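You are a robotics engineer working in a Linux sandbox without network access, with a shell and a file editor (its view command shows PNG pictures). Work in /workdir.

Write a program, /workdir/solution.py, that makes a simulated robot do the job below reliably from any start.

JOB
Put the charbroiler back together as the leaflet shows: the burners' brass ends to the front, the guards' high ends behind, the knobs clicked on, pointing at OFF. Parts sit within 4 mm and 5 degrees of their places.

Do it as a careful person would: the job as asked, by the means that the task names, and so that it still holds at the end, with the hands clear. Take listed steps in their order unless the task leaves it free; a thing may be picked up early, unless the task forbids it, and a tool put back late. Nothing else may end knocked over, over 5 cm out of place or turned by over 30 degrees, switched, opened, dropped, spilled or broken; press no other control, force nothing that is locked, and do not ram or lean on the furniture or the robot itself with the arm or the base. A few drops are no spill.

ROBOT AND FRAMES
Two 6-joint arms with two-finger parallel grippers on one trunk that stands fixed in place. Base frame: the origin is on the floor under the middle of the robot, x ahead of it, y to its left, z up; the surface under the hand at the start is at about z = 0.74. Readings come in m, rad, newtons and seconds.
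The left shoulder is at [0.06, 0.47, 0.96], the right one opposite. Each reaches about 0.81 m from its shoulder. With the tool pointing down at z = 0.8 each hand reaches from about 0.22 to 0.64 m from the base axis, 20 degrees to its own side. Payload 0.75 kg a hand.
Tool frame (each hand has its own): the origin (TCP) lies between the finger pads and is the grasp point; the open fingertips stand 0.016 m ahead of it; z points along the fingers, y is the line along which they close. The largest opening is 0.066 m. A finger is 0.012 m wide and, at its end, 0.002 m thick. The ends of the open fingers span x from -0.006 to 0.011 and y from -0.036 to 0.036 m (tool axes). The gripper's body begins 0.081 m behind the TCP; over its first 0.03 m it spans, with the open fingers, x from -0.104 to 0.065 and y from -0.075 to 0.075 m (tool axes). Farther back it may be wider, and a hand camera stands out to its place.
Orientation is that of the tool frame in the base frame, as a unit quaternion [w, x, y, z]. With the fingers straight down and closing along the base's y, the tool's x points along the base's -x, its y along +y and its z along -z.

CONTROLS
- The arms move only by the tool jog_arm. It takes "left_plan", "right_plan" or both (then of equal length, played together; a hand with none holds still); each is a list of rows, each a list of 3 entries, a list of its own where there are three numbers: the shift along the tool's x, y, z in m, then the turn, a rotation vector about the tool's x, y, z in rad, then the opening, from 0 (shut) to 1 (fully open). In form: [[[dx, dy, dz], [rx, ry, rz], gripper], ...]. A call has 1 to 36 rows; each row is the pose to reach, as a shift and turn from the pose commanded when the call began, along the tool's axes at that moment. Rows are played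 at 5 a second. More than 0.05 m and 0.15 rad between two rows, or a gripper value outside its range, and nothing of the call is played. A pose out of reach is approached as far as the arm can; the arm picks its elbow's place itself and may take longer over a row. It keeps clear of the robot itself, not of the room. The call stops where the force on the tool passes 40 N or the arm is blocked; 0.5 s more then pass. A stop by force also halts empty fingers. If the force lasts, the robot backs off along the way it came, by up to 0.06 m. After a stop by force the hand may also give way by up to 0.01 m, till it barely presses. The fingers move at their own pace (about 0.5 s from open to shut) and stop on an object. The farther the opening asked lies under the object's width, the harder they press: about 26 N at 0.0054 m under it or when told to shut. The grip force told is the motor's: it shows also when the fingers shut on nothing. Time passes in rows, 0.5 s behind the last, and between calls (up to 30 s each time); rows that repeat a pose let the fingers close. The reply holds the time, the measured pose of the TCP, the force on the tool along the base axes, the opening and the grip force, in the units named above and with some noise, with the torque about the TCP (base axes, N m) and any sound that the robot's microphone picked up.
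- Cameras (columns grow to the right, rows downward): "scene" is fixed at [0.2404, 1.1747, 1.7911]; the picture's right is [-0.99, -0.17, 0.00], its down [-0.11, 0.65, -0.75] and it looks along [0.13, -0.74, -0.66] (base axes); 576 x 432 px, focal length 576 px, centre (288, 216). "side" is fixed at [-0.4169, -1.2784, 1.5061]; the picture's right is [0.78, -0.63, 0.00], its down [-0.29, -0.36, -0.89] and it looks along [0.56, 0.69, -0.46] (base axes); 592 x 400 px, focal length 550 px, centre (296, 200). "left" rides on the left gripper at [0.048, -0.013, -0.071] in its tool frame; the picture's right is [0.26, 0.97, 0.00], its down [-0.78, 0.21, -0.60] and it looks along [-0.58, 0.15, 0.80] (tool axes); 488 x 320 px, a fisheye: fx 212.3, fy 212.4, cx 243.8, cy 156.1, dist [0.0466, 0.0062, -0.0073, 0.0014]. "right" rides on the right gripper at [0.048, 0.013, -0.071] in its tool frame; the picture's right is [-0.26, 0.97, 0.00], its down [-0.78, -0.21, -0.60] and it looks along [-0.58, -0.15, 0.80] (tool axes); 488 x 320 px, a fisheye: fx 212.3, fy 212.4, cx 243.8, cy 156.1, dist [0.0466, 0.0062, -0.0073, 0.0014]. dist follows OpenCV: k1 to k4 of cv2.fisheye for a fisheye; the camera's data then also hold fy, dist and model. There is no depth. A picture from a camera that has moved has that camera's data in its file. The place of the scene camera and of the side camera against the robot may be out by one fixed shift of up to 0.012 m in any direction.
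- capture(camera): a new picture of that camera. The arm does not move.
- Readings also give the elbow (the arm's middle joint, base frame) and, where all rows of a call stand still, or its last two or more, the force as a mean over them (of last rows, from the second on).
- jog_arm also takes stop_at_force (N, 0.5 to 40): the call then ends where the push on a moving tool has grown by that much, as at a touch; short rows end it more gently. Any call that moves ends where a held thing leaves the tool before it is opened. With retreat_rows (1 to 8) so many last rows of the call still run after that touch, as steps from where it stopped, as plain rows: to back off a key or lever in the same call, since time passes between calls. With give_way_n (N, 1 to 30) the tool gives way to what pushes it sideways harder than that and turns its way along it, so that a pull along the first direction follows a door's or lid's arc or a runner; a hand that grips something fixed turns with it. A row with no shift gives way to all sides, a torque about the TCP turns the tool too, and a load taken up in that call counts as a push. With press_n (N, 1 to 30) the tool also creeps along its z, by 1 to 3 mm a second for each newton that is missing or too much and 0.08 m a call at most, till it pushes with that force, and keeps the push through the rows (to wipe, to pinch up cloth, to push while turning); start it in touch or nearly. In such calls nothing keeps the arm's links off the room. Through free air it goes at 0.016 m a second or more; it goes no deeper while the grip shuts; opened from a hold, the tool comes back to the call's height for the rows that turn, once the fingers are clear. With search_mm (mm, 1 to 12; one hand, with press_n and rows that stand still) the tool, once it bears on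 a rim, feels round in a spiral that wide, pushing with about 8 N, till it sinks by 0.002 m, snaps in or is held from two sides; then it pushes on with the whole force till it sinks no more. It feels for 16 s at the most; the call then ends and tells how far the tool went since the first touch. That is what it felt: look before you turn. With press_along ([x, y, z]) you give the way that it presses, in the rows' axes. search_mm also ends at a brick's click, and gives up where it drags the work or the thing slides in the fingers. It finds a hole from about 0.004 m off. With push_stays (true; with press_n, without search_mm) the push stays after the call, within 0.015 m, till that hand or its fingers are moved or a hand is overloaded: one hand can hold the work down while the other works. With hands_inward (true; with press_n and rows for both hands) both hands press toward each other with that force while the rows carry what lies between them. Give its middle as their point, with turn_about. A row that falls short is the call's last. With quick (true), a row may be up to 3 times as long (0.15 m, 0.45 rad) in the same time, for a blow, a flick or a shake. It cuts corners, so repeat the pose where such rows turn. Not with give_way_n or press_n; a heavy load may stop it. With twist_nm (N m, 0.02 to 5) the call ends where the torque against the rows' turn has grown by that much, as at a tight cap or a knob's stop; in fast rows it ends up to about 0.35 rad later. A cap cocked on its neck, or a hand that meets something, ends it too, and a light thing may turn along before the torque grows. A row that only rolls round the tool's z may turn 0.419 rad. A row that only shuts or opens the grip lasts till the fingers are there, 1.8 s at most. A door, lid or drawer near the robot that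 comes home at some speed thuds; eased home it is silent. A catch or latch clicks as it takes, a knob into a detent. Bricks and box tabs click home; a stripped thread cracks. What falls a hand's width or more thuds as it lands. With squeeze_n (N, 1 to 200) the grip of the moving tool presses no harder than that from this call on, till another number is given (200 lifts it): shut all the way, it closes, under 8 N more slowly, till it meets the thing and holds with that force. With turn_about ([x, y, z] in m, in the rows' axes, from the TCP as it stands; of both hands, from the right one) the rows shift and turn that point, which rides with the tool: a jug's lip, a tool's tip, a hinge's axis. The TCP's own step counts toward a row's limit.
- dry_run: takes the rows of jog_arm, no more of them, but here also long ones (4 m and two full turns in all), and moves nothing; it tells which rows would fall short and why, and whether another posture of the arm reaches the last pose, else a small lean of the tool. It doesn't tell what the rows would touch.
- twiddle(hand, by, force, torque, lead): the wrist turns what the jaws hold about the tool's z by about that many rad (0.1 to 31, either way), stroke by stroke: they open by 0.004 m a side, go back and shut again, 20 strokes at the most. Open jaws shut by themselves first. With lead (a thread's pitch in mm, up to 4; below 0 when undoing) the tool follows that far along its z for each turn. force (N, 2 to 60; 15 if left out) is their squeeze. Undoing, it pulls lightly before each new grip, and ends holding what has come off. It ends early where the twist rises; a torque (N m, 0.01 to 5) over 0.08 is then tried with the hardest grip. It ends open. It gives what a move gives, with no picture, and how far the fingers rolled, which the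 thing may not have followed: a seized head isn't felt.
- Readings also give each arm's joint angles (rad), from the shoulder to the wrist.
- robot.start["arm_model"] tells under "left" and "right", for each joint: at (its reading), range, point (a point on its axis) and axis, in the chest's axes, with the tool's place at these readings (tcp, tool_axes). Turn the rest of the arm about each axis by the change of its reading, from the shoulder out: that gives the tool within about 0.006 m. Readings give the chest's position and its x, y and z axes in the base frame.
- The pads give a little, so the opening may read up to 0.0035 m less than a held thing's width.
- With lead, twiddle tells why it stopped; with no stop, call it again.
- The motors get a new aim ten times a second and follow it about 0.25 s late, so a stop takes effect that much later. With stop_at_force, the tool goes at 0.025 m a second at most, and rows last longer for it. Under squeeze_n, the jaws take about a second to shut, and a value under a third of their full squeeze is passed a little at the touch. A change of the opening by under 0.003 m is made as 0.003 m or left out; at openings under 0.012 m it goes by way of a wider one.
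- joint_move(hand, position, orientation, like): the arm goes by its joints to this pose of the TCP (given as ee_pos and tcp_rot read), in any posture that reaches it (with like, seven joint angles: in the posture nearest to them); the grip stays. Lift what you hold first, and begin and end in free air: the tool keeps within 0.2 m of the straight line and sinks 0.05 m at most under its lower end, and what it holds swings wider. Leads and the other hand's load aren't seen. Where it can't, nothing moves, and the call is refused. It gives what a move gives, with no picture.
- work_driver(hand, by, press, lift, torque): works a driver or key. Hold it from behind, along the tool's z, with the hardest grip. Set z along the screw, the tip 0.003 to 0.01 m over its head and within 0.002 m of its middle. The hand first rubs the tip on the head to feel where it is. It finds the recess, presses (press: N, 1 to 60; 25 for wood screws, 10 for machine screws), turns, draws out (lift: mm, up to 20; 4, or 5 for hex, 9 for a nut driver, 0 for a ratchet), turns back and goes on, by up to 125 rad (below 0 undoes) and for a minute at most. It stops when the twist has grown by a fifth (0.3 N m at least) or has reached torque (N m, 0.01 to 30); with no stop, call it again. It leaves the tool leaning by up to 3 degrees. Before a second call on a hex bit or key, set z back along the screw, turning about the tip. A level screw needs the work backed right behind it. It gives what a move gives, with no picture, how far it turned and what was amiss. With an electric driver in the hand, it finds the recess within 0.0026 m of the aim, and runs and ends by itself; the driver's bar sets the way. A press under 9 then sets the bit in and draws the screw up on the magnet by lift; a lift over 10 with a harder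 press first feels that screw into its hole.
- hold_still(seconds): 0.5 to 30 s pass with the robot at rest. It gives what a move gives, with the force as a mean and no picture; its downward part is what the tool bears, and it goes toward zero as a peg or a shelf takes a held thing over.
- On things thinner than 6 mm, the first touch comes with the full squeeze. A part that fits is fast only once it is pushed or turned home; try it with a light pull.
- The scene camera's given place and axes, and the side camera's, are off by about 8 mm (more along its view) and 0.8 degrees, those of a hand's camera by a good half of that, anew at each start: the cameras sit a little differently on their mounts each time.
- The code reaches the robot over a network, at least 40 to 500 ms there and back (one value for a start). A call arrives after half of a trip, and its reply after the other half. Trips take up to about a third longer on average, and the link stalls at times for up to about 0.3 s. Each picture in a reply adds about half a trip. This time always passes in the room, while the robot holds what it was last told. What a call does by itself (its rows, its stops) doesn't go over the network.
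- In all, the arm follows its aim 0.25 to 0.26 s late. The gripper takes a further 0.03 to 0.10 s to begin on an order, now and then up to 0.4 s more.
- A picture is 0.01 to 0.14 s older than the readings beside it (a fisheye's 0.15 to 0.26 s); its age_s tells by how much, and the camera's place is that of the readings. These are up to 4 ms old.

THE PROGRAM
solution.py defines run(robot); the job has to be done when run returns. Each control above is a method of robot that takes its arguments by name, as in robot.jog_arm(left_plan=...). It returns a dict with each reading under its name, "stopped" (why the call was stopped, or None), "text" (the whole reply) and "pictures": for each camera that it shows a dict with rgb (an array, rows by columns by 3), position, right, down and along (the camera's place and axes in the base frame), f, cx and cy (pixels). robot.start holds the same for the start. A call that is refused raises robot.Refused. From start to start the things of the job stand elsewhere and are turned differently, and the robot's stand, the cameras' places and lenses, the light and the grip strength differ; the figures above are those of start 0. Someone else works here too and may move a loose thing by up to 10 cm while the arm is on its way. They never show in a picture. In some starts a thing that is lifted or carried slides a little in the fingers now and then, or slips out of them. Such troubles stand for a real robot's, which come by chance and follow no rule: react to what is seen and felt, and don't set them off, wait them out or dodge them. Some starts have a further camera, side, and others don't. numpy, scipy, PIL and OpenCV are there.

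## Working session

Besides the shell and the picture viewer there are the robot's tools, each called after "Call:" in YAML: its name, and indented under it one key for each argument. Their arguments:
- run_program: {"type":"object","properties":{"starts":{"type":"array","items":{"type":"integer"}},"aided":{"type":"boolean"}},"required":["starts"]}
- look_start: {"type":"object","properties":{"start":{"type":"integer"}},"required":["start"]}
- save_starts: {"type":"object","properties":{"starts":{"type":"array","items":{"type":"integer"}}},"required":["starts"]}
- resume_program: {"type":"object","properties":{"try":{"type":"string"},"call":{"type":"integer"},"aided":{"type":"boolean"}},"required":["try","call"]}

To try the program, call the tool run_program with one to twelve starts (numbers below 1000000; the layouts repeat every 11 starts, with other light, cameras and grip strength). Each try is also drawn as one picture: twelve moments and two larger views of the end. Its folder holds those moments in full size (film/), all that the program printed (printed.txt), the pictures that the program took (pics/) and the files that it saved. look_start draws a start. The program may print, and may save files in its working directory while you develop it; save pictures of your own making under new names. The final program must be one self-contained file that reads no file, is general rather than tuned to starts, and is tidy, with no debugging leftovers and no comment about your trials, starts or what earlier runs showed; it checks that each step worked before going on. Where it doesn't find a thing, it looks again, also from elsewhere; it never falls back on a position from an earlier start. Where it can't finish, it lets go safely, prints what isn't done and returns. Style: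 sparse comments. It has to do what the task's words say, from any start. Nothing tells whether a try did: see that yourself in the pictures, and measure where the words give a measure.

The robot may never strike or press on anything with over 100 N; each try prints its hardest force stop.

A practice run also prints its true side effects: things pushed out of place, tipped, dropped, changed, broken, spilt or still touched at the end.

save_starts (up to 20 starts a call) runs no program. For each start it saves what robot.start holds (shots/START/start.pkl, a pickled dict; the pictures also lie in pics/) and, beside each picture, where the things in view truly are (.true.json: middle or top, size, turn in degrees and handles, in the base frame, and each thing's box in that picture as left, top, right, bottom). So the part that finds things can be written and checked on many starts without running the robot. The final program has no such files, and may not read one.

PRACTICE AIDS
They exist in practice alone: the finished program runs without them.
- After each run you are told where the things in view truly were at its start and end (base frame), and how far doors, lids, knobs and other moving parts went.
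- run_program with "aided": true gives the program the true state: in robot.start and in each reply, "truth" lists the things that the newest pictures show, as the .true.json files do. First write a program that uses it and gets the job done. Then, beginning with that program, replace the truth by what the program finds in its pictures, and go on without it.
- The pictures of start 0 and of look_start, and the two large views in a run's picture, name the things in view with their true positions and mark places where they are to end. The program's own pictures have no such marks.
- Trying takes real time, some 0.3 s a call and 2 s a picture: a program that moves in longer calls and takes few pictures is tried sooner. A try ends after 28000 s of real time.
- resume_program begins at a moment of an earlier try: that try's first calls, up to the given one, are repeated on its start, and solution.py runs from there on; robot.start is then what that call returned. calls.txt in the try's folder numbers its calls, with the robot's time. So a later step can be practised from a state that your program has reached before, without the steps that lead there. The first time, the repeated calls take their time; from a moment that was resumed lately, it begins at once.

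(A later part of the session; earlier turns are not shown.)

```bash
cd /workdir; cat src/e_arm.py src/f_bench.py
```

```text
# ---------------------------------------------------------------- the arms

UPPER_ARM, ELBOW_SET, FOREARM, HAND = 0.3059, 0.196, 0.3, 0.1997
LOWEST = np.array([-2.0, -1.1, ELBOW_SET + 0.3, -2.8, 0.26, -2.85])
HIGHEST = np.array([2.0, 1.265, 2.8, 2.8, 2.05, 2.85])
FAST, SLOW = 32 * MM, 5 * MM
CAMERA_MOUNT = {'left': frame((0.048, -0.0128, -0.071), rot((-0.5433, -0.4199, 1.2654))),
                'right': frame((0.048, 0.0128, -0.0702), rot((-0.4481, -0.5832, 1.7606)))}


def chain(q):
    """Tool pose from the shoulder, the elbow and wrist, and the tool's twist per joint."""
    turned = rz(q[0])
    fore = turned @ ry(q[1] + q[2])
    rolled = fore @ rz(q[3])
    R = rolled @ ry(q[4]) @ rz(q[5])
    elbow = turned @ ry(q[1] + ELBOW_SET)[:, 2] * UPPER_ARM
    wrist = elbow + fore[:, 2] * FOREARM
    axes = np.array([(0, 0, 1), turned[:, 1], turned[:, 1], fore[:, 2], rolled[:, 1], R[:, 2]])
    return frame(wrist + R[:, 2] * HAND, R), np.array([elbow, wrist]), axes


def jacobian(q):
    T, (elbow, wrist), axes = chain(q)
    levers = T[:3, 3] - np.array([0 * elbow, 0 * elbow, elbow, wrist, wrist, wrist])
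    return np.c_[np.cross(axes, levers) @ T[:3, :3], axes @ T[:3, :3]].T


def unchain(T):
    """Joint angles for tool poses from the shoulder; beyond reach the elbow comes out straight."""
    x, y, z = np.moveaxis(T[..., :3, 3] - T[..., :3, 2] * HAND, -1, 0)
    pan, r = np.arctan2(y, x), np.hypot(x, y)
    bend = np.arccos(np.clip((r * r + z * z - UPPER_ARM ** 2 - FOREARM ** 2) / (2 * UPPER_ARM * FOREARM), -1, 1))
    lift = np.arctan2(r, z) - np.arctan2(FOREARM * np.sin(bend), UPPER_ARM + FOREARM * np.cos(bend))
    c, s, cf, sf = np.cos(pan), np.sin(pan), np.cos(lift + bend), np.sin(lift + bend)
    rows = np.array([[c * cf, s * cf, -sf], [-s, c, 0 * c], [c * sf, s * sf, cf]])
    W = np.moveaxis(rows, (0, 1), (-2, -1)) @ T[..., :3, :3]
    return np.stack([pan, lift - ELBOW_SET, bend + ELBOW_SET, np.arctan2(W[..., 1, 2], W[..., 0, 2]),
                     np.arccos(np.clip(W[..., 2, 2], -1, 1)), np.arctan2(W[..., 2, 1], -W[..., 2, 0])], -1)


def allowed(q, slack=0.0):
    return ((q > LOWEST - slack) & (q < HIGHEST + slack)).all(-1)


class Play:
    """How far the joints rest from their command: sag, and friction against the last motion."""
    JERK = np.array([1.2, 2, 2.7, 3, 3, 3]) * 1e-3

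    def __init__(self):
        self.values = 1e-3 * np.array([[0, 0, 0, 2.5, 0, 0], [17, 45, 7, 19, 20, 5], [3, 0, 7, 6.5, 0, 5],
                                       [0, 0, 20, 3, 0, 0], [0, 0, 20, 4, 0, 0], [0, 0, 0, 3, 0, 0]])
        doubt = 1e-3 * np.array([[2, 3, 0, 1, 2, 0], [8, 20, 3, 4, 10, 3], [8, 15, 4, 2, 4, 3],
                                 [3, 3, 15, 1, 1, 0], [6, 6, 15, 1, 1, 0], [3, 3, 0, 1, 1, 0]])
        self.cov = np.array([np.diag(d ** 2) for d in doubt])
        self.side, self.weight = np.zeros(6), 0.0

    def terms(self, q, side):
        far = UPPER_ARM * np.sin(q[1] + ELBOW_SET) + FOREARM * np.sin(q[1] + q[2]) - 0.45
        load = -self.weight * chain(q)[0][2, :3] @ jacobian(q)[:3]
        return np.c_[np.ones(6), np.full(6, far), load, -side, -side * far, -side * np.abs(load)]

    def offset(self, q, side):
        return (self.terms(q, side) * self.values).sum(1)

    def unsettle(self, milliradians):
        """Lets the sag drift, and the friction a little."""
        self.cov[:, 0, 0] += np.square(1e-3 * np.asarray(milliradians))
        self.cov[:, 3, 3] += np.square(0.25e-3 * np.asarray(milliradians))

    def learn(self, q, command, sliding):
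        h = self.terms(q, self.side)
        gain = np.einsum('jab,jb->ja', self.cov, h) * sliding[:, None]
        stretched = np.array([0, 1, 2, 0, 1, 0]) * 1.2e-3 / max(q[2] - ELBOW_SET, 0.2)
        total = (gain * h).sum(1) + (0.8 * self.JERK) ** 2 + stretched ** 2
        self.values += gain * ((q - command - (h * self.values).sum(1)) / total)[:, None]
        self.cov -= gain[:, :, None] * gain[:, None] / total[:, None, None]


class Halted(Exception):
    """A step did not go as planned."""


class Arm:
    """One arm. q holds joint readings; tool and camera give where these truly put the hand."""
    DOUBT = np.r_[25 * MM, 25 * MM, 5 * MM, np.array([0.4, 0.4, 2, 0.8, 0.8, 2.5, 2.5, 2.5]) * DEG,
                  np.full(3, 1.2 * MM), np.full(3, 0.2 * DEG)]
    SCATTER = spread(0.6, 0.17)
    SUBSETS = np.array(list(itertools.product((False, True), repeat=6)))

    def __init__(self, robot, hand):
        self.robot, self.hand = robot, hand
        self.side = 1 if hand == 'left' else -1
        self.shoulder = np.array([0.06, 0.47 * self.side, 0.96])
        self.mount = CAMERA_MOUNT[hand]
        self.errors, self.cov, self.sights = np.zeros(17), np.diag(self.DOUBT ** 2), []
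        self.local = np.zeros(6)
        self.play = Play()
        self.part = self.held = self.width = None
        self.read(robot.start)
        self.grip = 1.0
        self.command, self.adrift = self.reading, True

    def read(self, reply):
        value = lambda name: np.array(reply[f'{self.hand}_{name}'], float)
        turn = Rotation.from_quat(np.roll(value('tcp_rot'), -1)).as_matrix()
        self.reading, self.angles = frame(value('ee_pos') - self.shoulder, turn), value('joint angles')
        q = self.angles[[0, 1, 3, 4, 5, 6]] * (-self.side, 1, 1, -self.side, 1, -self.side)
        J, miss = jacobian(q)[:3], (inv(chain(q)[0]) @ self.reading)[:3, 3]
        self.q = q + J.T @ np.linalg.solve(J @ J.T + 0.1 * np.eye(3), miss)
        self.opening = float(value('gripper_width'))
        if self.part:
            self.part.pose = self.tool() @ self.held

    # where the hand truly is

    def base(self, errors):
        return frame(self.shoulder + errors[:3], rot((errors[3], errors[4], 0)))

    def modelled(self, q, errors):
        return self.base(errors) @ chain(q + errors[5:11])[0] @ self.mount @ twist(errors[11:])

    def slopes(self, q, errors):
        camera = self.modelled(q, errors)
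        from_base = adjoint(inv(camera) @ self.base(errors))[:, :5]
        return np.c_[from_base, adjoint(inv(self.mount)) @ jacobian(q + errors[5:11]), np.eye(6)]

    def camera(self, q=None):
        return self.modelled(self.q if q is None else q, self.errors) @ twist(self.local)

    def tool(self, q=None):
        return self.camera(q) @ inv(self.mount)

    def joints(self, tools):
        end = self.mount @ twist(self.errors[11:]) @ twist(self.local) @ inv(self.mount)
        return unchain(inv(self.base(self.errors)) @ tools @ inv(end)) - self.errors[5:11]

    def forearm(self, q):
        elbow, wrist = carry(self.base(self.errors), chain(q + self.errors[5:11])[1])
        return np.linspace(elbow, wrist, 9)

    def camera_cov(self):
        H = self.slopes(self.q, self.errors)
        return H @ self.cov @ H.T + self.SCATTER

    def calibrate(self, camera, info):
        """Takes in where a picture of the body has shown the camera to be."""
        noise = np.linalg.inv(info + np.linalg.inv(spread(100, 30)))
        self.sights.append((self.q, camera, np.linalg.inv(noise + self.SCATTER)))
        for _ in range(3 if len(self.sights) < 4 else 1):
            H, g = np.diag(self.DOUBT ** -2), -self.errors / self.DOUBT ** 2
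            for q, seen, weight in self.sights:
                miss, J = untwist(inv(self.modelled(q, self.errors)) @ seen), self.slopes(q, self.errors)
                trust = 1 / (1 + miss @ weight @ miss / 25) if len(self.sights) > 3 else 1
                H, g = H + trust * J.T @ weight @ J, g + trust * J.T @ weight @ miss
            self.cov = np.linalg.inv(H)
            self.errors = self.errors + self.cov @ g
        self.local = 0.8 * self.SCATTER @ weight @ untwist(inv(self.modelled(self.q, self.errors)) @ camera)

    def hold(self, part, held=None, width=None):
        self.part, self.held, self.width = part, held, width
        self.play.weight = part.kind.weight if part else 0.0
        self.play.unsettle([0, 3, 3, 1, 2, 0])

    # moving

    def rest_command(self):
        self.play.side = np.zeros(6)
        return chain(np.clip(self.q - self.play.offset(self.q, self.play.side), LOWEST, HIGHEST))[0]

    def anchor(self):
        """In free air, makes the commanded pose known again."""
        if self.adrift:
            goal = self.rest_command()
            turn = np.roll(Rotation.from_matrix(goal[:3, :3]).as_quat(), 1)
            try:
                reply = self.robot.joint_move(hand=self.hand, position=(goal[:3, 3] + self.shoulder).tolist(),
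                                              orientation=turn.tolist(), like=self.angles.tolist())
            except self.robot.Refused:
                return
            self.read(reply)
            self.command, self.adrift = goal, bool(reply['stopped'])
            self.play.unsettle([3, 8, 8, 3, 3, 3])

    def send(self, poses, **options):
        steps = [untwist(inv(self.command) @ T).tolist() for T in poses]
        reply = self.robot.jog_arm(**{self.hand + '_plan': [[s[:3], s[3:], self.grip] for s in steps]}, **options)
        self.command = poses[-1]
        self.read(reply)
        short = any(words in reply['text'] for words in ('out of reach', "robot's body", 'short by'))
        if reply['stopped'] or short or options:
            self.command, self.adrift = self.rest_command(), True
            self.play.unsettle([5, 15, 10, 5, 5, 5])
        if short or reply['stopped'] and not options:
            raise Halted(f"the {self.hand} arm was stopped: {reply['stopped'] or 'out of reach'}")
        return reply

    def set_fingers(self, opening):
        self.grip = float(np.clip(opening / FULL_OPENING, 0, 1))
        self.send([self.command] * 3)

    @staticmethod
    def stride(a, b):
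        """Length of a move, with turns counted as the way of a point 0.31 m out."""
        twists = np.array([jacobian(q) @ (b - a) for q in (a, (a + b) / 2, b)])
        return max(norm(twists[:, :3], axis=1).max(), 0.31 * norm(twists[:, 3:], axis=1).max(), 0.2 * np.abs(b - a).max())

    def move(self, path, pace=FAST, touching=False):
        """Takes the joints through the given angles. A joint that is to rest gets a command in the middle of its play."""
        play, rows, travel = self.play, [], 0.0
        last, q = unchain(self.command), self.q
        for goal in path:
            start, step, side = q, goal - q, np.sign(goal - q)
            eased = last + 0.8 * (play.offset(q, play.side) - play.offset(q, 0 * side))
            pace_here = pace if min(q[2], goal[2]) > ELBOW_SET + 0.6 else min(pace, FAST / 2)
            parts = int(np.ceil(self.stride(q, goal) / pace_here - 0.1)) or 1
            for share in np.arange(0 if pace < FAST and (side != play.side)[:3].any() else 1, parts + 1) / parts:
                q = start + step * share
                command = np.where(side == 0, eased, q - play.offset(q, side))
                command[2] = max(command[2], ELBOW_SET + 0.2)
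                count = int(self.stride(last, command) / (40 * MM if pace == FAST else 8 * MM)) + 1
                rows += [chain(last + (command - last) * k / count)[0] for k in range(1, count + 1)]
                last = command
            play.side, travel = side, travel + norm(step)
        play.unsettle(np.array([0.6, 1.5, 1.5, 0.8, 1.2, 0.7]) * (0.7 + 2.5 * min(travel, 1.5)))
        self.local = self.local * np.exp(-travel ** 2)
        rows.append(rows[-1])
        for first in range(0, len(rows), 36):
            self.send(rows[first:first + 36])
        if pace < FAST:
            done = (self.q - start) * side
            play.learn(self.q, last, done > np.maximum(0.7 * np.abs(step), 2e-3) if touching else (side != 0) & (done > -2e-3))

    def trimmed(self, goal, point, upright):
        """Joint angles toward a tool pose; a joint stays put where moving it would do more harm than good."""
        wanted = self.joints(goal)
        if not allowed(wanted, 0.08):
            raise Halted(f'the {self.hand} arm cannot reach')
        step = wanted - self.q
        A = np.array([1, 1, upright, 0.04, 0.04, 0.1])[:, None] * adjoint(inv(frame(point)) @ goal) @ jacobian(wanted)
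        best, least = self.q, np.inf
        for moving in self.SUBSETS:
            B = A[:, moving]
            change = np.zeros(6)
            change[moving] = step[moving] + np.linalg.solve(B.T @ B + 4e-4 * np.eye(moving.sum()), B.T @ A @ (step * ~moving))
            jerk = self.play.JERK * np.where(change * self.play.side > 0, 0.8, 1.0) * moving
            cost = norm(A @ (change - step)) ** 2 + norm(A * jerk) ** 2 + 4e-4 * norm(change - step) ** 2
            if cost < least:
                best, least = self.q + change, cost
        return best

    def creep(self, goal, point=None, upright=1.0, tolerance=np.inf, touching=False):
        """A short exact move that brings a point of the hand or its load to where the goal has it."""
        point = goal[:3, 3] if point is None else point
        for _ in range(4):
            q = self.trimmed(goal, point, upright)
            if (q == self.q).all():
                return
            self.move([q], SLOW, touching)
            miss = untwist(inv(frame(point)) @ self.tool() @ inv(goal) @ frame(point))
            if norm(miss * (1, 1, upright / 2, 0.02, 0.02, 0.1)) < tolerance:
                return


# ---------------------------------------------------------------- what is known of the bench

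class Part:
    def __init__(self, kind, pose):
        self.kind, self.pose = kind, pose
        self.seat = None
        self.level = True

    def points(self):
        return carry(self.pose, self.kind.points)


class View:
    def __init__(self, pic, arm):
        self.pic, self.camera, self.cov = pic, arm.camera(), arm.camera_cov()


def levelled(T, z):
    return flat(T[0, 3], T[1, 3], yaw_of(T), z)


def stand_gap(P):
    out = np.c_[P[:, 0] - 0.172, np.abs(P[:, 1]) - 0.62, P[:, 2] - 0.845]
    return (norm(np.maximum(out, 0), axis=1) + np.minimum(out.max(1), 0)).min()


class Bench:
    def __init__(self, robot):
        self.robot = robot
        self.arms = [Arm(robot, hand) for hand in HANDS]
        self.body, self.parts = None, []
        self.far, self.wide = dict.fromkeys(SIDES, 0.75), 0.85

    def solids(self, skip=None):
        return [(BODY, self.body)] + [(part.kind.shape, part.pose) for part in self.parts if part is not skip]

    def gap(self, P, skip=None, reach=30 * MM):
        """Least distance of points from the body and the parts, up to reach."""
        least, low, high = reach, P.min(0), P.max(0)
        for shape, pose in self.solids(skip):
            corners = carry(pose, shape.corners)
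            if (corners.min(0) < high + least).all() and (corners.max(0) > low - least).all():
                Q = carry(inv(pose), P)
                Q = Q[((Q > shape.low - abs(least)) & (Q < shape.high + abs(least))).all(1)]
                if len(Q):
                    least = min(least, shape.distance(Q).min())
        return least

    def bounds(self, P):
        """Least distance of points from the table, the robot's stand and what stands behind the parts."""
        height, across = P[:, 2] - TABLE, carry(inv(self.body), P)[:, 1]
        far = np.select([across > OUTER, across < -OUTER], [self.far[1], self.far[-1]], 1.0)
        behind = 0.87 * (far + 0.014 + 0.55 * height - P[:, 0])
        return min(height.min(), behind.min(), (self.wide - np.abs(P[:, 1])).min(), stand_gap(P))

    def set_bounds(self):
        """The hands stay over the part of the table that the parts have shown to be free."""
        P = np.vstack([part.points() for part in self.parts] + [carry(self.body, BODY.corners) - (0.05, 0, 0)])
        self.far = {s: P[s * (P[:, 1] - self.body[1, 3]) > 0, 0].max() for s in SIDES}
        self.wide = max(0.8, np.abs(P[:, 1]).max() + 0.02)

    def room(self, arm, q, opening, part=None, held=None, reach=25 * MM):
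        """Clearance of the hand, its load and the forearm from all but the given part."""
        tool, fingers = arm.tool(q), np.vstack(fingers_at(opening))
        groups = [(carry(tool, fingers), 0), (carry(tool, PALM_POINTS), 3 * MM), (arm.forearm(q), 50 * MM)]
        if held is not None:
            groups.append((carry(tool @ held, part.kind.points), 0))
        # The robot guards its stand by the pose that it is told, not by the true one.
        least = min(reach, stand_gap(carry(chain(q)[0], np.vstack([fingers, PALM_POINTS])) + arm.shoulder) - 20 * MM)
        for P, padding in groups:
            least = min(least, self.bounds(P) - padding)
            if least > 0:
                least = self.gap(P, part, least + padding) - padding
        return least

    # single pictures

    def capture(self, camera):
        return Picture(self.robot.capture(camera=camera)['pictures'][camera])

    def fit(self, view, shape, pose, cov, skip=None, **options):
        into = inv(view.camera)
        A = adjoint(inv(into @ pose))
        others = [(s, into @ T) for s, T in self.solids(skip) if s is not shape or shape is not BODY]
        return Fit(view.pic, shape, into @ pose, cov + A @ view.cov @ A.T, others, **options)

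    def sight(self, arm, fit, pose, freedom=np.zeros((6, 6))):
        """Calibrates an arm from a thing whose pose is known but for some freedom."""
        A = adjoint(inv(fit.pose))
        info = fit.info @ np.linalg.inv(np.eye(6) + freedom @ fit.info)
        arm.calibrate(pose @ inv(fit.pose), A.T @ info @ A)

    def hide_fingers(self, pic, arm):
        for P in fingers_at(arm.opening):
            pic.hide(carry(inv(arm.mount), P), 3)

    def look(self, arm):
        pic = self.capture(arm.hand)
        self.hide_fingers(pic, arm)
        if arm.part:
            self.measure_load(arm, pic)
        fit = self.fit(View(pic, arm), BODY, self.body, np.zeros((6, 6)), tries=1500, runs=1)
        if fit.count > 80 and fit.support > 0.33:
            self.sight(arm, fit, self.body)
            if arm.part:
                arm.part.pose = arm.tool() @ arm.held
        return View(pic, arm)

    def measure_load(self, arm, pic):
        """Finds how the part lies in the fingers, between which it can slide and swing."""
        pads = adjoint(inv(arm.held) @ frame(FINGERTIP - (0, 0, 6 * MM)))
        cov = pads @ spread((3, 0.4, 2), (0.8, 4, 0.4)) @ pads.T
        fit = Fit(pic, arm.part.kind.shape, inv(arm.mount) @ arm.held, cov)
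        if fit.support > 0.3:
            arm.held = arm.mount @ fit.pose
            arm.part.pose = arm.tool() @ arm.held
        return fit

    def measure(self, part, arm, view, doubt):
        """Finds a resting part near where it is thought to be; False if it is not there."""
        kind = part.kind
        turns = {KNOB: np.arange(8) * np.pi / 4, GUARD: (0, np.pi)}.get(kind, (0,)) if part.seat is None else (0,)
        fits = [self.fit(view, kind.shape, part.pose @ frame(R=rz(a)), doubt, part) for a in turns]
        fit = max(fits, key=lambda f: f.merit)
        if fit.support < 0.4 or fit.count < 40:
            return False
        if part.level:
            height = part.pose[2, 3]
            self.sight(arm, fit, levelled(view.camera @ fit.pose, height), spread((100, 100, 0.7), (0.3, 0.3, 50)))
            part.pose = levelled(arm.camera() @ fit.pose, height)
        else:
            part.pose = view.camera @ fit.pose
        return True

    # the first survey

    def guess_body(self):
        """Poses of the body as the fixed cameras show it, likeliest first."""
        found = []
        for camera in ('scene', 'side'):
            if camera in self.robot.start['pictures']:
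                pic = self.capture(camera)
                overhead = Overhead([(pic, pic.pose)], (0.1, 0.95), (-0.55, 0.55), 3 * MM)
                for _, T in overhead.find(BODY, np.arange(-12, 13, 3) * DEG, 8):
                    fit = Fit(pic, BODY, inv(pic.pose) @ T, spread((7, 7, 15), (1, 1, 2.5)), tries=2000, runs=1)
                    found.append((fit.support, levelled(pic.pose @ fit.pose, TABLE)))
        return [T for _, T in sorted(found, key=lambda f: -f[0])]

    def find_mount(self, arm, pics):
        """The camera's place on the hand, from the outline of the open fingers."""
        A, nominal = adjoint(arm.mount), inv(arm.mount)
        fits = [Fit(pic, OPEN_FINGERS, nominal, A @ spread((3, 3, 5.5), 0.35) @ A.T, backlit=True) for pic in pics]
        arm.mount = inv(max(fits, key=lambda f: f.support).pose)

    def adopt(self, arm, shots):
        """Calibrates an arm from its first pictures; False if they do not show the body where it is thought to be."""
        now, good = arm.q, 0
        for k, (arm.q, pic) in enumerate(shots):
            arm.local = np.zeros(6)
            fit = self.fit(View(pic, arm), BODY, self.body, np.zeros((6, 6)), tries=4000 if good else 20000, runs=3)
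            if fit.count > (100 if good else 400) and fit.support > 0.37:
                self.sight(arm, fit, self.body)
                good += 1
        arm.q, arm.local = now, np.zeros(6)
        return good >= 3

    def views_of(self, arm, shots):
        now, views = arm.q, []
        for arm.q, pic in shots:
            views.append(View(pic, arm))
        arm.q = now
        return views

    def support(self, kind, pose, views):
        """How well pictures show a part at about a pose, and the pose that they show."""
        def seen(view):
            uv = view.pic.project(carry(inv(view.camera) @ pose, kind.points))
            shown = view.pic.shows(uv)
            return shown.mean() ** 2 * np.ptp(uv, axis=0).max() if shown.mean() > 0.4 else 0

        doubt = spread((8, 3, 0.5), (0.3, 0.3, 25 if kind is KNOB else 2))
        best = [view for view in sorted(views, key=seen)[-4:] if seen(view)]
        fits = [(view, self.fit(view, kind.shape, pose, doubt, tries=600, runs=1)) for view in best]
        fits = [(view, fit) for view, fit in fits if fit.count]
        if not fits:
            return 0, pose
        moves = np.median([untwist(inv(pose) @ view.camera @ fit.pose) for view, fit in fits], axis=0)
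        return np.mean([fit.support for _, fit in fits]), levelled(pose @ twist(moves), pose[2, 3])

    def missing(self, kind):
        return len(kind.seats) - sum(part.kind is kind for part in self.parts)

    def search_table(self, views, x=(0.12, 0.92), y=(-0.92, 0.88)):
        """Adds the parts that are not accounted for, as far as pictures show them on the table."""
        for view in views:
            for P in BODY_BLOCKS:
                view.pic.hide(carry(inv(view.camera) @ self.body, P), 2)
        overhead = Overhead([(view.pic, view.camera) for view in views], x, y, 2.5 * MM)
        overhead.keep_to_table()
        for kind, least in ((BURNER, 1.0), (GRATE, 0.6), (RADIANT, 0.55), (KNOB, 0.65), (TROUGH, 0.35), (GUARD, 0.35)):
            if not self.missing(kind):
                continue
            for part in self.parts:
                overhead.blank(part.points())
            yaws = np.arange(0, 360 / len(kind.turns), 45 if kind is KNOB else 4) * DEG
            rated = []
            for score, T in overhead.find(kind.shape, yaws, 2 * self.missing(kind) + 4):
                support, T = self.support(kind, T, views) if score > least else (0, T)
                if support > 0.48:
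                    rated.append((support + score / 2, Part(kind, T)))
            for _, part in sorted(rated, key=lambda r: -r[0]):
                if self.missing(kind) and self.gap(part.points()) > -2 * MM and self.apart(part):
                    self.parts.append(part)

    def apart(self, part):
        """Whether the part's outline from above is free of the others'."""
        outline = lambda p: cv2.convexHull((p.points()[:, :2] / MM).astype(np.float32))
        own = outline(part)
        return all(cv2.intersectConvexConvex(own, outline(other))[0] < 0.15 * cv2.contourArea(own)
                   for other in self.parts if other.pose[2, 3] < TABLE + 0.02)
```

```bash
cd /workdir; cat src/g_plan.py src/h_job.py
```

```text
# ---------------------------------------------------------------- planning

def way_out(tool):
    """The steepest way that keeps the fingers on their own sides of a part."""
    return unit(UP - tool[:3, 1] * tool[2, 1])


def strain(q):
    """How awkward postures are: stretched out, or near a joint's limit."""
    near = np.maximum(1 - np.minimum(q - LOWEST, HIGHEST - q) / (0.3, 0.2, 0.5, 0.3, 0.45, 0.3), 0)
    return np.where(allowed(q, -0.06), 2 * (near ** 2).sum(-1), np.inf)


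def rolled(angle, height):
    return frame(height * UP) @ frame(R=rx(angle)) @ frame(-height * UP)


class Stance:
    """One way to have a part at a spot: by which arm and grasp, how wide the fingers open there
    and how far above it the hand moves freely."""

    def __init__(self, spot, pose, arm, grasp, width):
        self.spot, self.pose, self.arm, self.grasp, self.width = spot, pose, arm, grasp, width
        self.opening = self.hover = None

    def rate(self, bench, part):
        """Works out opening and hover, and tells how risky the stance is."""
        arm, tool, seated = self.arm, self.pose @ self.grasp, self.spot.seat is not None
        postures = arm.joints(np.array([shifted(tool, h * MM * way_out(tool)) for h in (0, 12, 30)]))
        if not allowed(postures).all():
            return np.inf
        margin = 0.5 * MM
        for gap in np.array([2.5, 3.5, 5] if part.kind is GRATE else [2.5, 3.5, 5, 7]) * MM:
            opening, room = min(self.width + 2 * gap, FULL_OPENING), gap
            for k, q in enumerate(postures):
                room = min(room, bench.room(arm, q, opening, part, reach=room) + (2.5 * MM if k == 0 else 0))
                if room <= margin:
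                    break
            if room <= margin:
                break
            margin, self.opening = room, opening
        if self.opening is None:
            return np.inf
        raised = self.pose[2, 3] - self.spot.pose[2, 3]
        for hover in (part.kind.guide + 8 * MM - raised if seated else 50 * MM) + np.arange(7) * 12 * MM:
            q = arm.joints(shifted(tool, hover * UP))
            if allowed(q) and bench.room(arm, q, self.opening, part, inv(self.grasp), 7 * MM) > 6 * MM:
                self.hover = hover
                return (max(4 * MM - margin, 0) / (2 * MM)) ** 2
        return np.inf


class Spot:
    """A place where a part may rest, with the cost of each way to lie there, arm and grasp."""

    def __init__(self, arms, pose, ways, grasps, widths, seat=None):
        self.arms, self.pose, self.grasps, self.widths, self.seat = arms, pose, grasps, widths, seat
        self.poses = np.array([pose @ T for T, _ in ways])
        tools = self.poses[:, None] @ grasps
        self.cost = np.stack([strain(arm.joints(tools)) for arm in arms], 1)
        self.cost += np.array([cost for _, cost in ways])[:, None, None]
        self.least = self.cost.min(0)
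        self.stances = {}

    def keep_off_walls(self, body):
        """Rules out at once the stances that put the hand's rail into a side of the firebox."""
        tools = inv(body) @ self.poses[:, None] @ self.grasps
        x, y, z = np.moveaxis(tools[..., :3, :] @ np.c_[RAIL_POINTS, np.ones(len(RAIL_POINTS))].T, -2, 0) / MM
        inside = (np.abs(x) < 135) & (np.abs(y) > INNER - 2) & (z < WALL_TOP + 2)
        self.cost += np.where(inside.any(-1), np.inf, 0)[:, None]
        self.least = self.cost.min(0)

    def stance(self, bench, part, arm, grasp):
        """The best stance for an arm and grasp, or None if checking it has changed its cost."""
        key = self.cost[:, arm, grasp].argmin(), arm, grasp
        if key not in self.stances:
            self.stances[key] = Stance(self, self.poses[key[0]], self.arms[arm], self.grasps[grasp], self.widths[grasp])
            risk = self.stances[key].rate(bench, part)
            if risk:
                self.cost[key] += risk
                self.least[arm, grasp] = self.cost[:, arm, grasp].min()
                return None
        return self.stances[key]


class Plan:
    """The cheapest way to bring a part to one of the given seats, directly or by way of the ledge."""
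    LIMIT, RELAY = 25, 2.5

    def __init__(self, bench, part, seats):
        self.bench, self.part = bench, part
        kind, arms = part.kind, bench.arms
        holder = next((arm for arm in arms if arm.part is part), None)
        grasps, widths, costs = kind.grasps, kind.widths, kind.grasp_costs
        if holder:
            grasps, widths = np.array([inv(holder.held), *grasps]), np.r_[holder.width, widths]
            costs = np.r_[0, costs]
        spot = lambda pose, ways, seat=None: Spot(arms, pose, ways, grasps, widths, seat)
        touch = carry(kind.grasps[len(kind.grasps) // 2], FINGERTIP)[2] + 4 * MM
        start = spot(part.pose, [(rolled(t, touch), (t / (7 * DEG)) ** 2) for t in kind.tilts])
        if holder:
            start.least[:] = np.inf
            start.least[arms.index(holder), 0] = 0
        ends = [spot(bench.body @ kind.seats[k], self.ways_in(), k) for k in seats]
        for end in ends:
            end.keep_off_walls(bench.body)
        relays = [spot(pose, [(np.eye(4), self.RELAY / 2 + cost)]) for pose, cost in self.shelves()]
        routes = [(start, end) for end in ends] + [(start, relay, end) for relay in relays for end in ends]
        self.cost, self.steps = np.inf, []
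        queue = [(0, k) for k in range(len(routes))]
        while queue:
            spots = routes[queue[0][1]]
            legs = [a.least + b.least + costs for a, b in zip(spots, spots[1:])]
            cost = sum(leg.min() for leg in legs)
            if cost > self.LIMIT:
                heapq.heappop(queue)
            elif cost > queue[0][0]:
                heapq.heapreplace(queue, (cost, queue[0][1]))
            else:
                choices = [np.unravel_index(leg.argmin(), leg.shape) for leg in legs]
                wanted = [(s, c) for k, c in enumerate(choices) for s in spots[k:k + 2]][bool(holder):]
                if all(s.stance(bench, part, *c) for s, c in wanted[::-1]):
                    self.cost, self.steps = cost, [s.stance(bench, part, *c) for s, c in wanted]
                    break

    def ways_in(self):
        kind, ways = self.part.kind, []
        for turn, (roll, shift, height) in itertools.product(kind.turns, kind.askew):
            T = frame((0, shift, 0), rx(roll)) @ turn
            cost = (roll / (9 * DEG)) ** 2 + (height / (10 * MM)) ** 2
            ways.append((shifted(T, (height - carry(T, kind.shape.corners)[:, 2].min()) * UP), cost))
        return ways

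    def shelves(self):
        kind = self.part.kind
        places = both_ways((50,) if kind is KNOB else (0, 35, 70))
        for y, yaw in itertools.product(places, range(0, 360, 90) if kind is KNOB else (90, 270)):
            pose = self.bench.body @ flat(kind.shelf, y * MM, yaw * DEG, LEDGE * MM)
            if self.bench.gap(carry(pose, kind.points) + 4 * MM * UP, self.part, 4 * MM) > 2 * MM:
                yield pose, (y / 70) ** 2 / 2


class Rake:
    """A way to draw a part that lies too far off or too near, with the fingertips set behind an edge of it.
    Open fingers keep it straight; shut ones reach farther. It goes lengthwise first if a corner is in the way."""
    OPEN = [(56 * MM, 0, offset) for offset in (0, -15, 15)]
    SHUT = [(0, yaw, offset) for offset in (0, -40, 40, -80, 80) for yaw in (0, -20, 20)]

    def __init__(self, bench, part):
        self.bench, self.part, self.known = bench, part, {}
        self.arm = min(bench.arms, key=lambda arm: norm(arm.shoulder - part.pose[:3, 3]))
        self.points = part.points() + 2 * MM * UP
        self.spare = min(bench.gap(self.points, part, 8 * MM), 8 * MM) - MM
        for length in sorted(both_ways((0, 3, 6, 9, 12, 15)), key=abs):
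            way = [part.pose[:3, 0] * 0.01 * k * np.sign(length) for k in range(abs(length) + 1)]
            self.lengthwise = length != 0
            if all(map(self.free, way)) and self.across(way[-1]):
                if not length or self.choose(way, self.side, self.OPEN + self.SHUT):
                    return
        self.tools = []

    def free(self, shift):
        return self.bench.gap(self.points + shift, self.part, 8 * MM) > self.spare

    def awkward(self, shift):
        place = self.part.pose[:3, 3] + shift
        return max(norm((place - self.arm.shoulder)[:2]) - 0.55, 0) + max(0.31 - place[0], 0)

    def across(self, start):
        ways = []
        for side, slant in itertools.product(SIDES, both_ways((0, 15, 30))):
            step, way = self.part.pose[:3, :3] @ rz(slant * DEG) @ (0, side * 0.01, 0), [start]
            while self.awkward(way[-1] + step) < self.awkward(way[-1]) and self.free(way[-1] + step):
                way.append(way[-1] + step)
            if self.awkward(way[-1]) < min(0.06, self.awkward(0) - 0.01):
                ways.append((self.awkward(way[-1]) + abs(slant) / 3000, side, way))
        ways.sort(key=lambda w: w[0])
        return (any(self.choose(way, side, self.OPEN) for _, side, way in ways)
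                or any(self.choose(way[:6], side, self.SHUT) for _, side, way in ways))

    def choose(self, way, side, styles):
        places = [shifted(self.part.pose, step) for step in way[:-1:3] + way[-1:]]
        for opening, yaw, offset in styles:
            hooks = [frame((offset * MM, 0, 0)) @ self.hooks(side, opening, yaw + turn) for turn in (90, 270)]
            self.tools = min((self.follow(places, poses, opening) for poses in hooks), key=lambda f: f[0])[1]
            if self.tools:
                self.shift, self.side, self.opening = way[-1], side, opening
                return True
        return False

    def hooks(self, side, opening, yaw):
        """Tool poses on the part, one for each lean."""
        if (side, opening, yaw) not in self.known:
            kind, poses = self.part.kind, []
            fingers = np.vstack(fingers_at(opening, FINGER_EDGES[FINGER_EDGES[:, 2] > -0.02]))
            for lean in range(-48, 49, 4):
                R = rz(yaw * DEG) @ ry(lean * DEG) @ DOWN
                y = -14 * side if kind is RADIANT else np.clip(10 * R[1, 2], -5, 5)
                depths = (frame(np.array([0, y, z]) * MM - R @ FINGERTIP, R) for z in range(11, 60))
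                poses.append(next(T for T in depths if kind.shape.distance(carry(T, fingers)).min() > -MM))
            self.known[side, opening, yaw] = np.array(poses)
        return self.known[side, opening, yaw]

    def follow(self, places, hooks, opening):
        total, tools = 0, []
        for place in places:
            postures = self.arm.joints(place @ hooks)
            costs = strain(postures) + 3 * (1 + hooks[:, 2, 2])
            clear = (k for k in np.argsort(costs) if costs[k] < np.inf
                     and self.bench.room(self.arm, postures[k], opening, self.part, reach=5 * MM) > 4 * MM)
            k = next(clear, None)
            if k is None:
                return np.inf, []
            total, tools = total + costs[k], tools + [place @ hooks[k]]
        return total, tools


def find_route(bench, arm, goal, margin=20 * MM):
    """Joint angles that take the hand and its load to the goal, up and over what is in the way."""
    room = lambda q, reach: bench.room(arm, q, arm.opening, arm.part, arm.held, reach)
    ends = [(arm.tool(q)[:3, 3], min(room(q, margin), margin) - 1.5 * MM) for q in (arm.q, goal)]

    def free(a, b):
        length, done = arm.stride(a, b), 0
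        while done < length:
            q = a + (b - a) * done / length
            place = arm.tool(q)[:3, 3]
            need = min(margin, *(least + 0.12 * max(norm(place - p) - 0.04, 0) for p, least in ends))
            spare = room(q, need + 25 * MM) - need
            if spare < 0:
                return False
            done += max(spare, 6 * MM)
        return True

    def ladder(q):
        rungs, tool = [q], arm.tool(q)
        for height in np.arange(1, 9) * 30 * MM:
            raised = shifted(tool, height * UP)
            wrist = raised[:3, 3] - HAND * raised[:3, 2] - arm.shoulder
            rung = arm.joints(shifted(raised, -unit(wrist) * max(norm(wrist) - 0.585, 0)))
            if not allowed(rung, 0.1) or np.abs(rung - rungs[-1]).max() > 1 or not free(rungs[-1], rung):
                break
            rungs.append(rung)
        return rungs

    if free(arm.q, goal):
        return [goal]
    out, back = ladder(arm.q), ladder(goal)
    for hub_heights in ([None], (1.0, 1.05, 1.1)):
        for i, j in sorted(itertools.product(range(len(out)), range(len(back))), key=lambda k: k[0] + k[1]):
            for height in hub_heights:
                via = [out[i], back[j]]
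                if height:
                    hub = (out[i] + back[j]) / 2
                    tool = arm.tool(hub)
                    aside = unit((tool[:3, 3] - arm.shoulder) * (1, 1, 0)) * 0.45
                    via.insert(1, arm.joints(frame(arm.shoulder + aside + (height - arm.shoulder[2]) * UP, tool[:3, :3])))
                if allowed(np.array(via), 0.1).all() and all(free(a, b) for a, b in zip(via, via[1:])):
                    return out[1:i] + via[i == 0:] + back[:j][::-1]
    raise Halted(f'the {arm.hand} arm has no clear way')


# ---------------------------------------------------------------- the job

# Hand poses as x, y (to the hand's own side), z, yaw and forward lean.
PARK = (0.26, 0.50, 1.08, 0, 0)
SURVEY = ((0.33, 0.14, 1.06, -50, 0), (0.44, 0.10, 1.08, 0, 10), (0.30, 0.20, 1.06, -20, -10),
          (0.36, 0.36, 1.08, -95, 5), (0.56, 0.34, 1.08, 0, 15), (0.42, 0.38, 1.08, 0, 0),
          (0.28, 0.40, 1.08, 0, -15), (0.30, 0.62, 1.08, 0, -5), (0.48, 0.62, 1.08, 0, 10), (0.60, 0.46, 1.08, 0, 15))


def posture(arm, x, y, z, yaw, lean):
    return arm.joints(frame((x, y * arm.side, z), rz(yaw * arm.side * DEG) @ ry(-lean * DEG) @ DOWN))


def ends_of(kind, pose):
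    return carry(pose, np.array([kind.shape.low, kind.shape.high]) * (1, 0, 0))


def misfit(kind, pose, wanted):
    """How far the two ends of a part lie from where they are wanted, in the axes of that place."""
    return (ends_of(kind, pose) - ends_of(kind, wanted)) @ rz(yaw_of(wanted))


class Job:
    def __init__(self, robot):
        self.bench = Bench(robot)

    def go(self, arm, q):
        for other in self.bench.arms:
            if other is not arm and norm(other.q - posture(other, *PARK)) > 0.3:
                self.travel(other, posture(other, *PARK))
        self.travel(arm, q)

    def travel(self, arm, q):
        arm.anchor()
        arm.move(find_route(self.bench, arm, q), rest=2)

    def survey(self):
        bench, views = self.bench, []
        for arm in bench.arms:
            arm.anchor()
            arm.move([posture(arm, *PARK)])
        guesses = bench.guess_body()
        bench.body = guesses[0]
        for arm in bench.arms:
            shots = []
            for place in SURVEY:
                arm.move([posture(arm, *place)], rest=2)
                shots.append((arm.q, bench.capture(arm.hand)))
            arm.move([posture(arm, *PARK)])
            bench.find_mount(arm, [pic for _, pic in shots[:4]])
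            for _, pic in shots:
                bench.hide_fingers(pic, arm)
            if not bench.adopt(arm, shots):
                raise Halted('the charbroiler was not found')
            views += bench.views_of(arm, shots)
        bench.search_table(views)
        bench.set_bounds()

    def take(self, part, stance):
        bench, arm, kind = self.bench, stance.arm, part.kind
        held = inv(stance.grasp)
        relative = inv(part.pose) @ stance.pose @ stance.grasp
        planned = part.pose
        arm.set_fingers(stance.opening)
        self.go(arm, arm.joints(shifted(part.pose @ relative, stance.hover * UP)))
        if not bench.measure(part, arm, bench.look(arm), spread((10, 10, 1), (0.5, 0.5, 20 if kind is KNOB else 4))):
            raise Halted(f'a {kind.name} is not where it was seen')
        if np.abs(misfit(kind, part.pose, planned)).max() > 8 * MM:
            return False
        above = kind.shape.high[2] - carry(relative, FINGERTIP)[2] + 9 * MM
        goal = lambda height: shifted(part.pose @ relative, height * way_out(part.pose @ relative))
        arm.creep(goal(above), rest=2)
        bench.measure(part, arm, bench.look(arm), spread((2, 2, 1), (0.5, 0.5, 6 if kind is KNOB else 1)))
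        arm.creep(goal(above - 6 * MM))
        arm.creep(goal(0), free=False)
        arm.set_fingers(0)
        if abs(arm.opening - stance.width + 2 * MM) > 4 * MM:
            arm.set_fingers(stance.opening)
            arm.creep(goal(stance.hover))
            return False
        arm.part, arm.held, arm.width = part, held, stance.width
        part.seat = None
        arm.play.unsettle([0, 12, 12, 3, 6, 0])
        arm.creep(goal(12 * MM))
        arm.creep(shifted(goal(0), stance.hover * UP), rest=2)
        bench.look(arm)
        return True

    def rake(self, part, rake):
        bench, arm, planned = self.bench, rake.arm, part.pose
        arm.set_fingers(rake.opening)
        self.go(arm, arm.joints(shifted(rake.tools[0], 45 * MM * UP)))
        if not bench.measure(part, arm, bench.look(arm), spread((10, 10, 1), (0.5, 0.5, 4))):
            raise Halted(f'a {part.kind.name} is not where it was seen')
        if np.abs(misfit(part.kind, part.pose, planned)).max() > 8 * MM:
            return
        tools = part.pose @ inv(planned) @ np.array(rake.tools)
        arm.creep(shifted(tools[0], 14 * MM * UP))
        tools[:, 2, 3] -= (12 if rake.lengthwise else 2) * MM
        arm.creep(tools[0], free=False)
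        arm.move(arm.joints(tools[1:]), SLOW, free=False)
        part.pose = shifted(part.pose, rake.shift)
        arm.creep(shifted(tools[-1], 55 * MM * UP), rest=2)
        bench.measure(part, arm, bench.look(arm), spread((18, 12, 1), (0.5, 0.5, 10)))

    def line_up(self, arm, pose, tolerance):
        for _ in range(3):
            arm.creep(pose @ inv(arm.held), pose[:3, 3], upright=0.4, rest=2)
            self.bench.look(arm)
            if np.abs(misfit(arm.part.kind, arm.part.pose, pose) * (1, 1, 0.4)).max() < tolerance:
                break

    def put(self, stance):
        bench, arm = self.bench, stance.arm
        part, kind = arm.part, arm.part.kind
        at = lambda height: shifted(stance.pose, height * UP)
        self.go(arm, arm.joints(at(stance.hover) @ inv(arm.held)))
        bench.look(arm)
        seat = stance.spot.seat
        entry = 8 * MM if seat is None else kind.guide + 4 * MM - (stance.pose[2, 3] - stance.spot.pose[2, 3])
        self.line_up(arm, at(entry), 2.5 * MM if seat is None else 0.9 * MM)
        for height in np.linspace(entry, 0, int(entry / (11 * MM)) + 2)[1:]:
            arm.creep(at(height) @ inv(arm.held), at(height)[:3, 3], free=False, rest=2)
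            bench.look(arm)
        if kind is KNOB and seat is not None:
            arm.send([arm.command] * 8, press_n=15, press_along=(-arm.reading[2, :3]).tolist())
            bench.look(arm)
        arm.set_fingers(stance.opening)
        tool = arm.tool()
        arm.part = arm.held = None
        part.pose = min((stance.spot.pose @ turn for turn in kind.turns), key=lambda T: norm(T - stance.pose))
        part.seat, part.level = seat, False
        arm.play.unsettle([0, 12, 12, 3, 6, 0])
        arm.creep(shifted(tool, 25 * MM * way_out(tool)), free=False)
        arm.creep(shifted(tool, max(stance.hover, 40 * MM) * UP), rest=2)
        return bench.measure(part, arm, bench.look(arm), spread((3, 3, 3), (3, 2, 2)))

    def free_seats(self, kind):
        free = [k for k in range(len(kind.seats)) if all(p.seat != k for p in self.bench.parts if p.kind is kind)]
        return [k for k in free if kind is not GRATE or k // 2 == free[0] // 2]

    def install(self, part):
        for _ in range(6):
            steps = Plan(self.bench, part, self.free_seats(part.kind)).steps
            if not steps:
                rake = Rake(self.bench, part) if part.kind in (GRATE, RADIANT) else None
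                if not rake or not rake.tools:
                    return
                self.rake(part, rake)
                continue
            if any(arm.part for arm in self.bench.arms):
                self.put(steps[0])
            else:
                self.take(part, steps[0])
            if part.seat is not None:
                return

    def run(self):
        self.survey()
        for kind in KINDS:
            for part in sorted((p for p in self.bench.parts if p.kind is kind), key=lambda p: abs(p.pose[0, 3] - 0.4)):
                try:
                    self.install(part)
                except Halted as trouble:
                    print(trouble)
                    for arm in self.bench.arms:
                        arm.part = arm.held = None


def run(robot):
    Job(robot).run()
```

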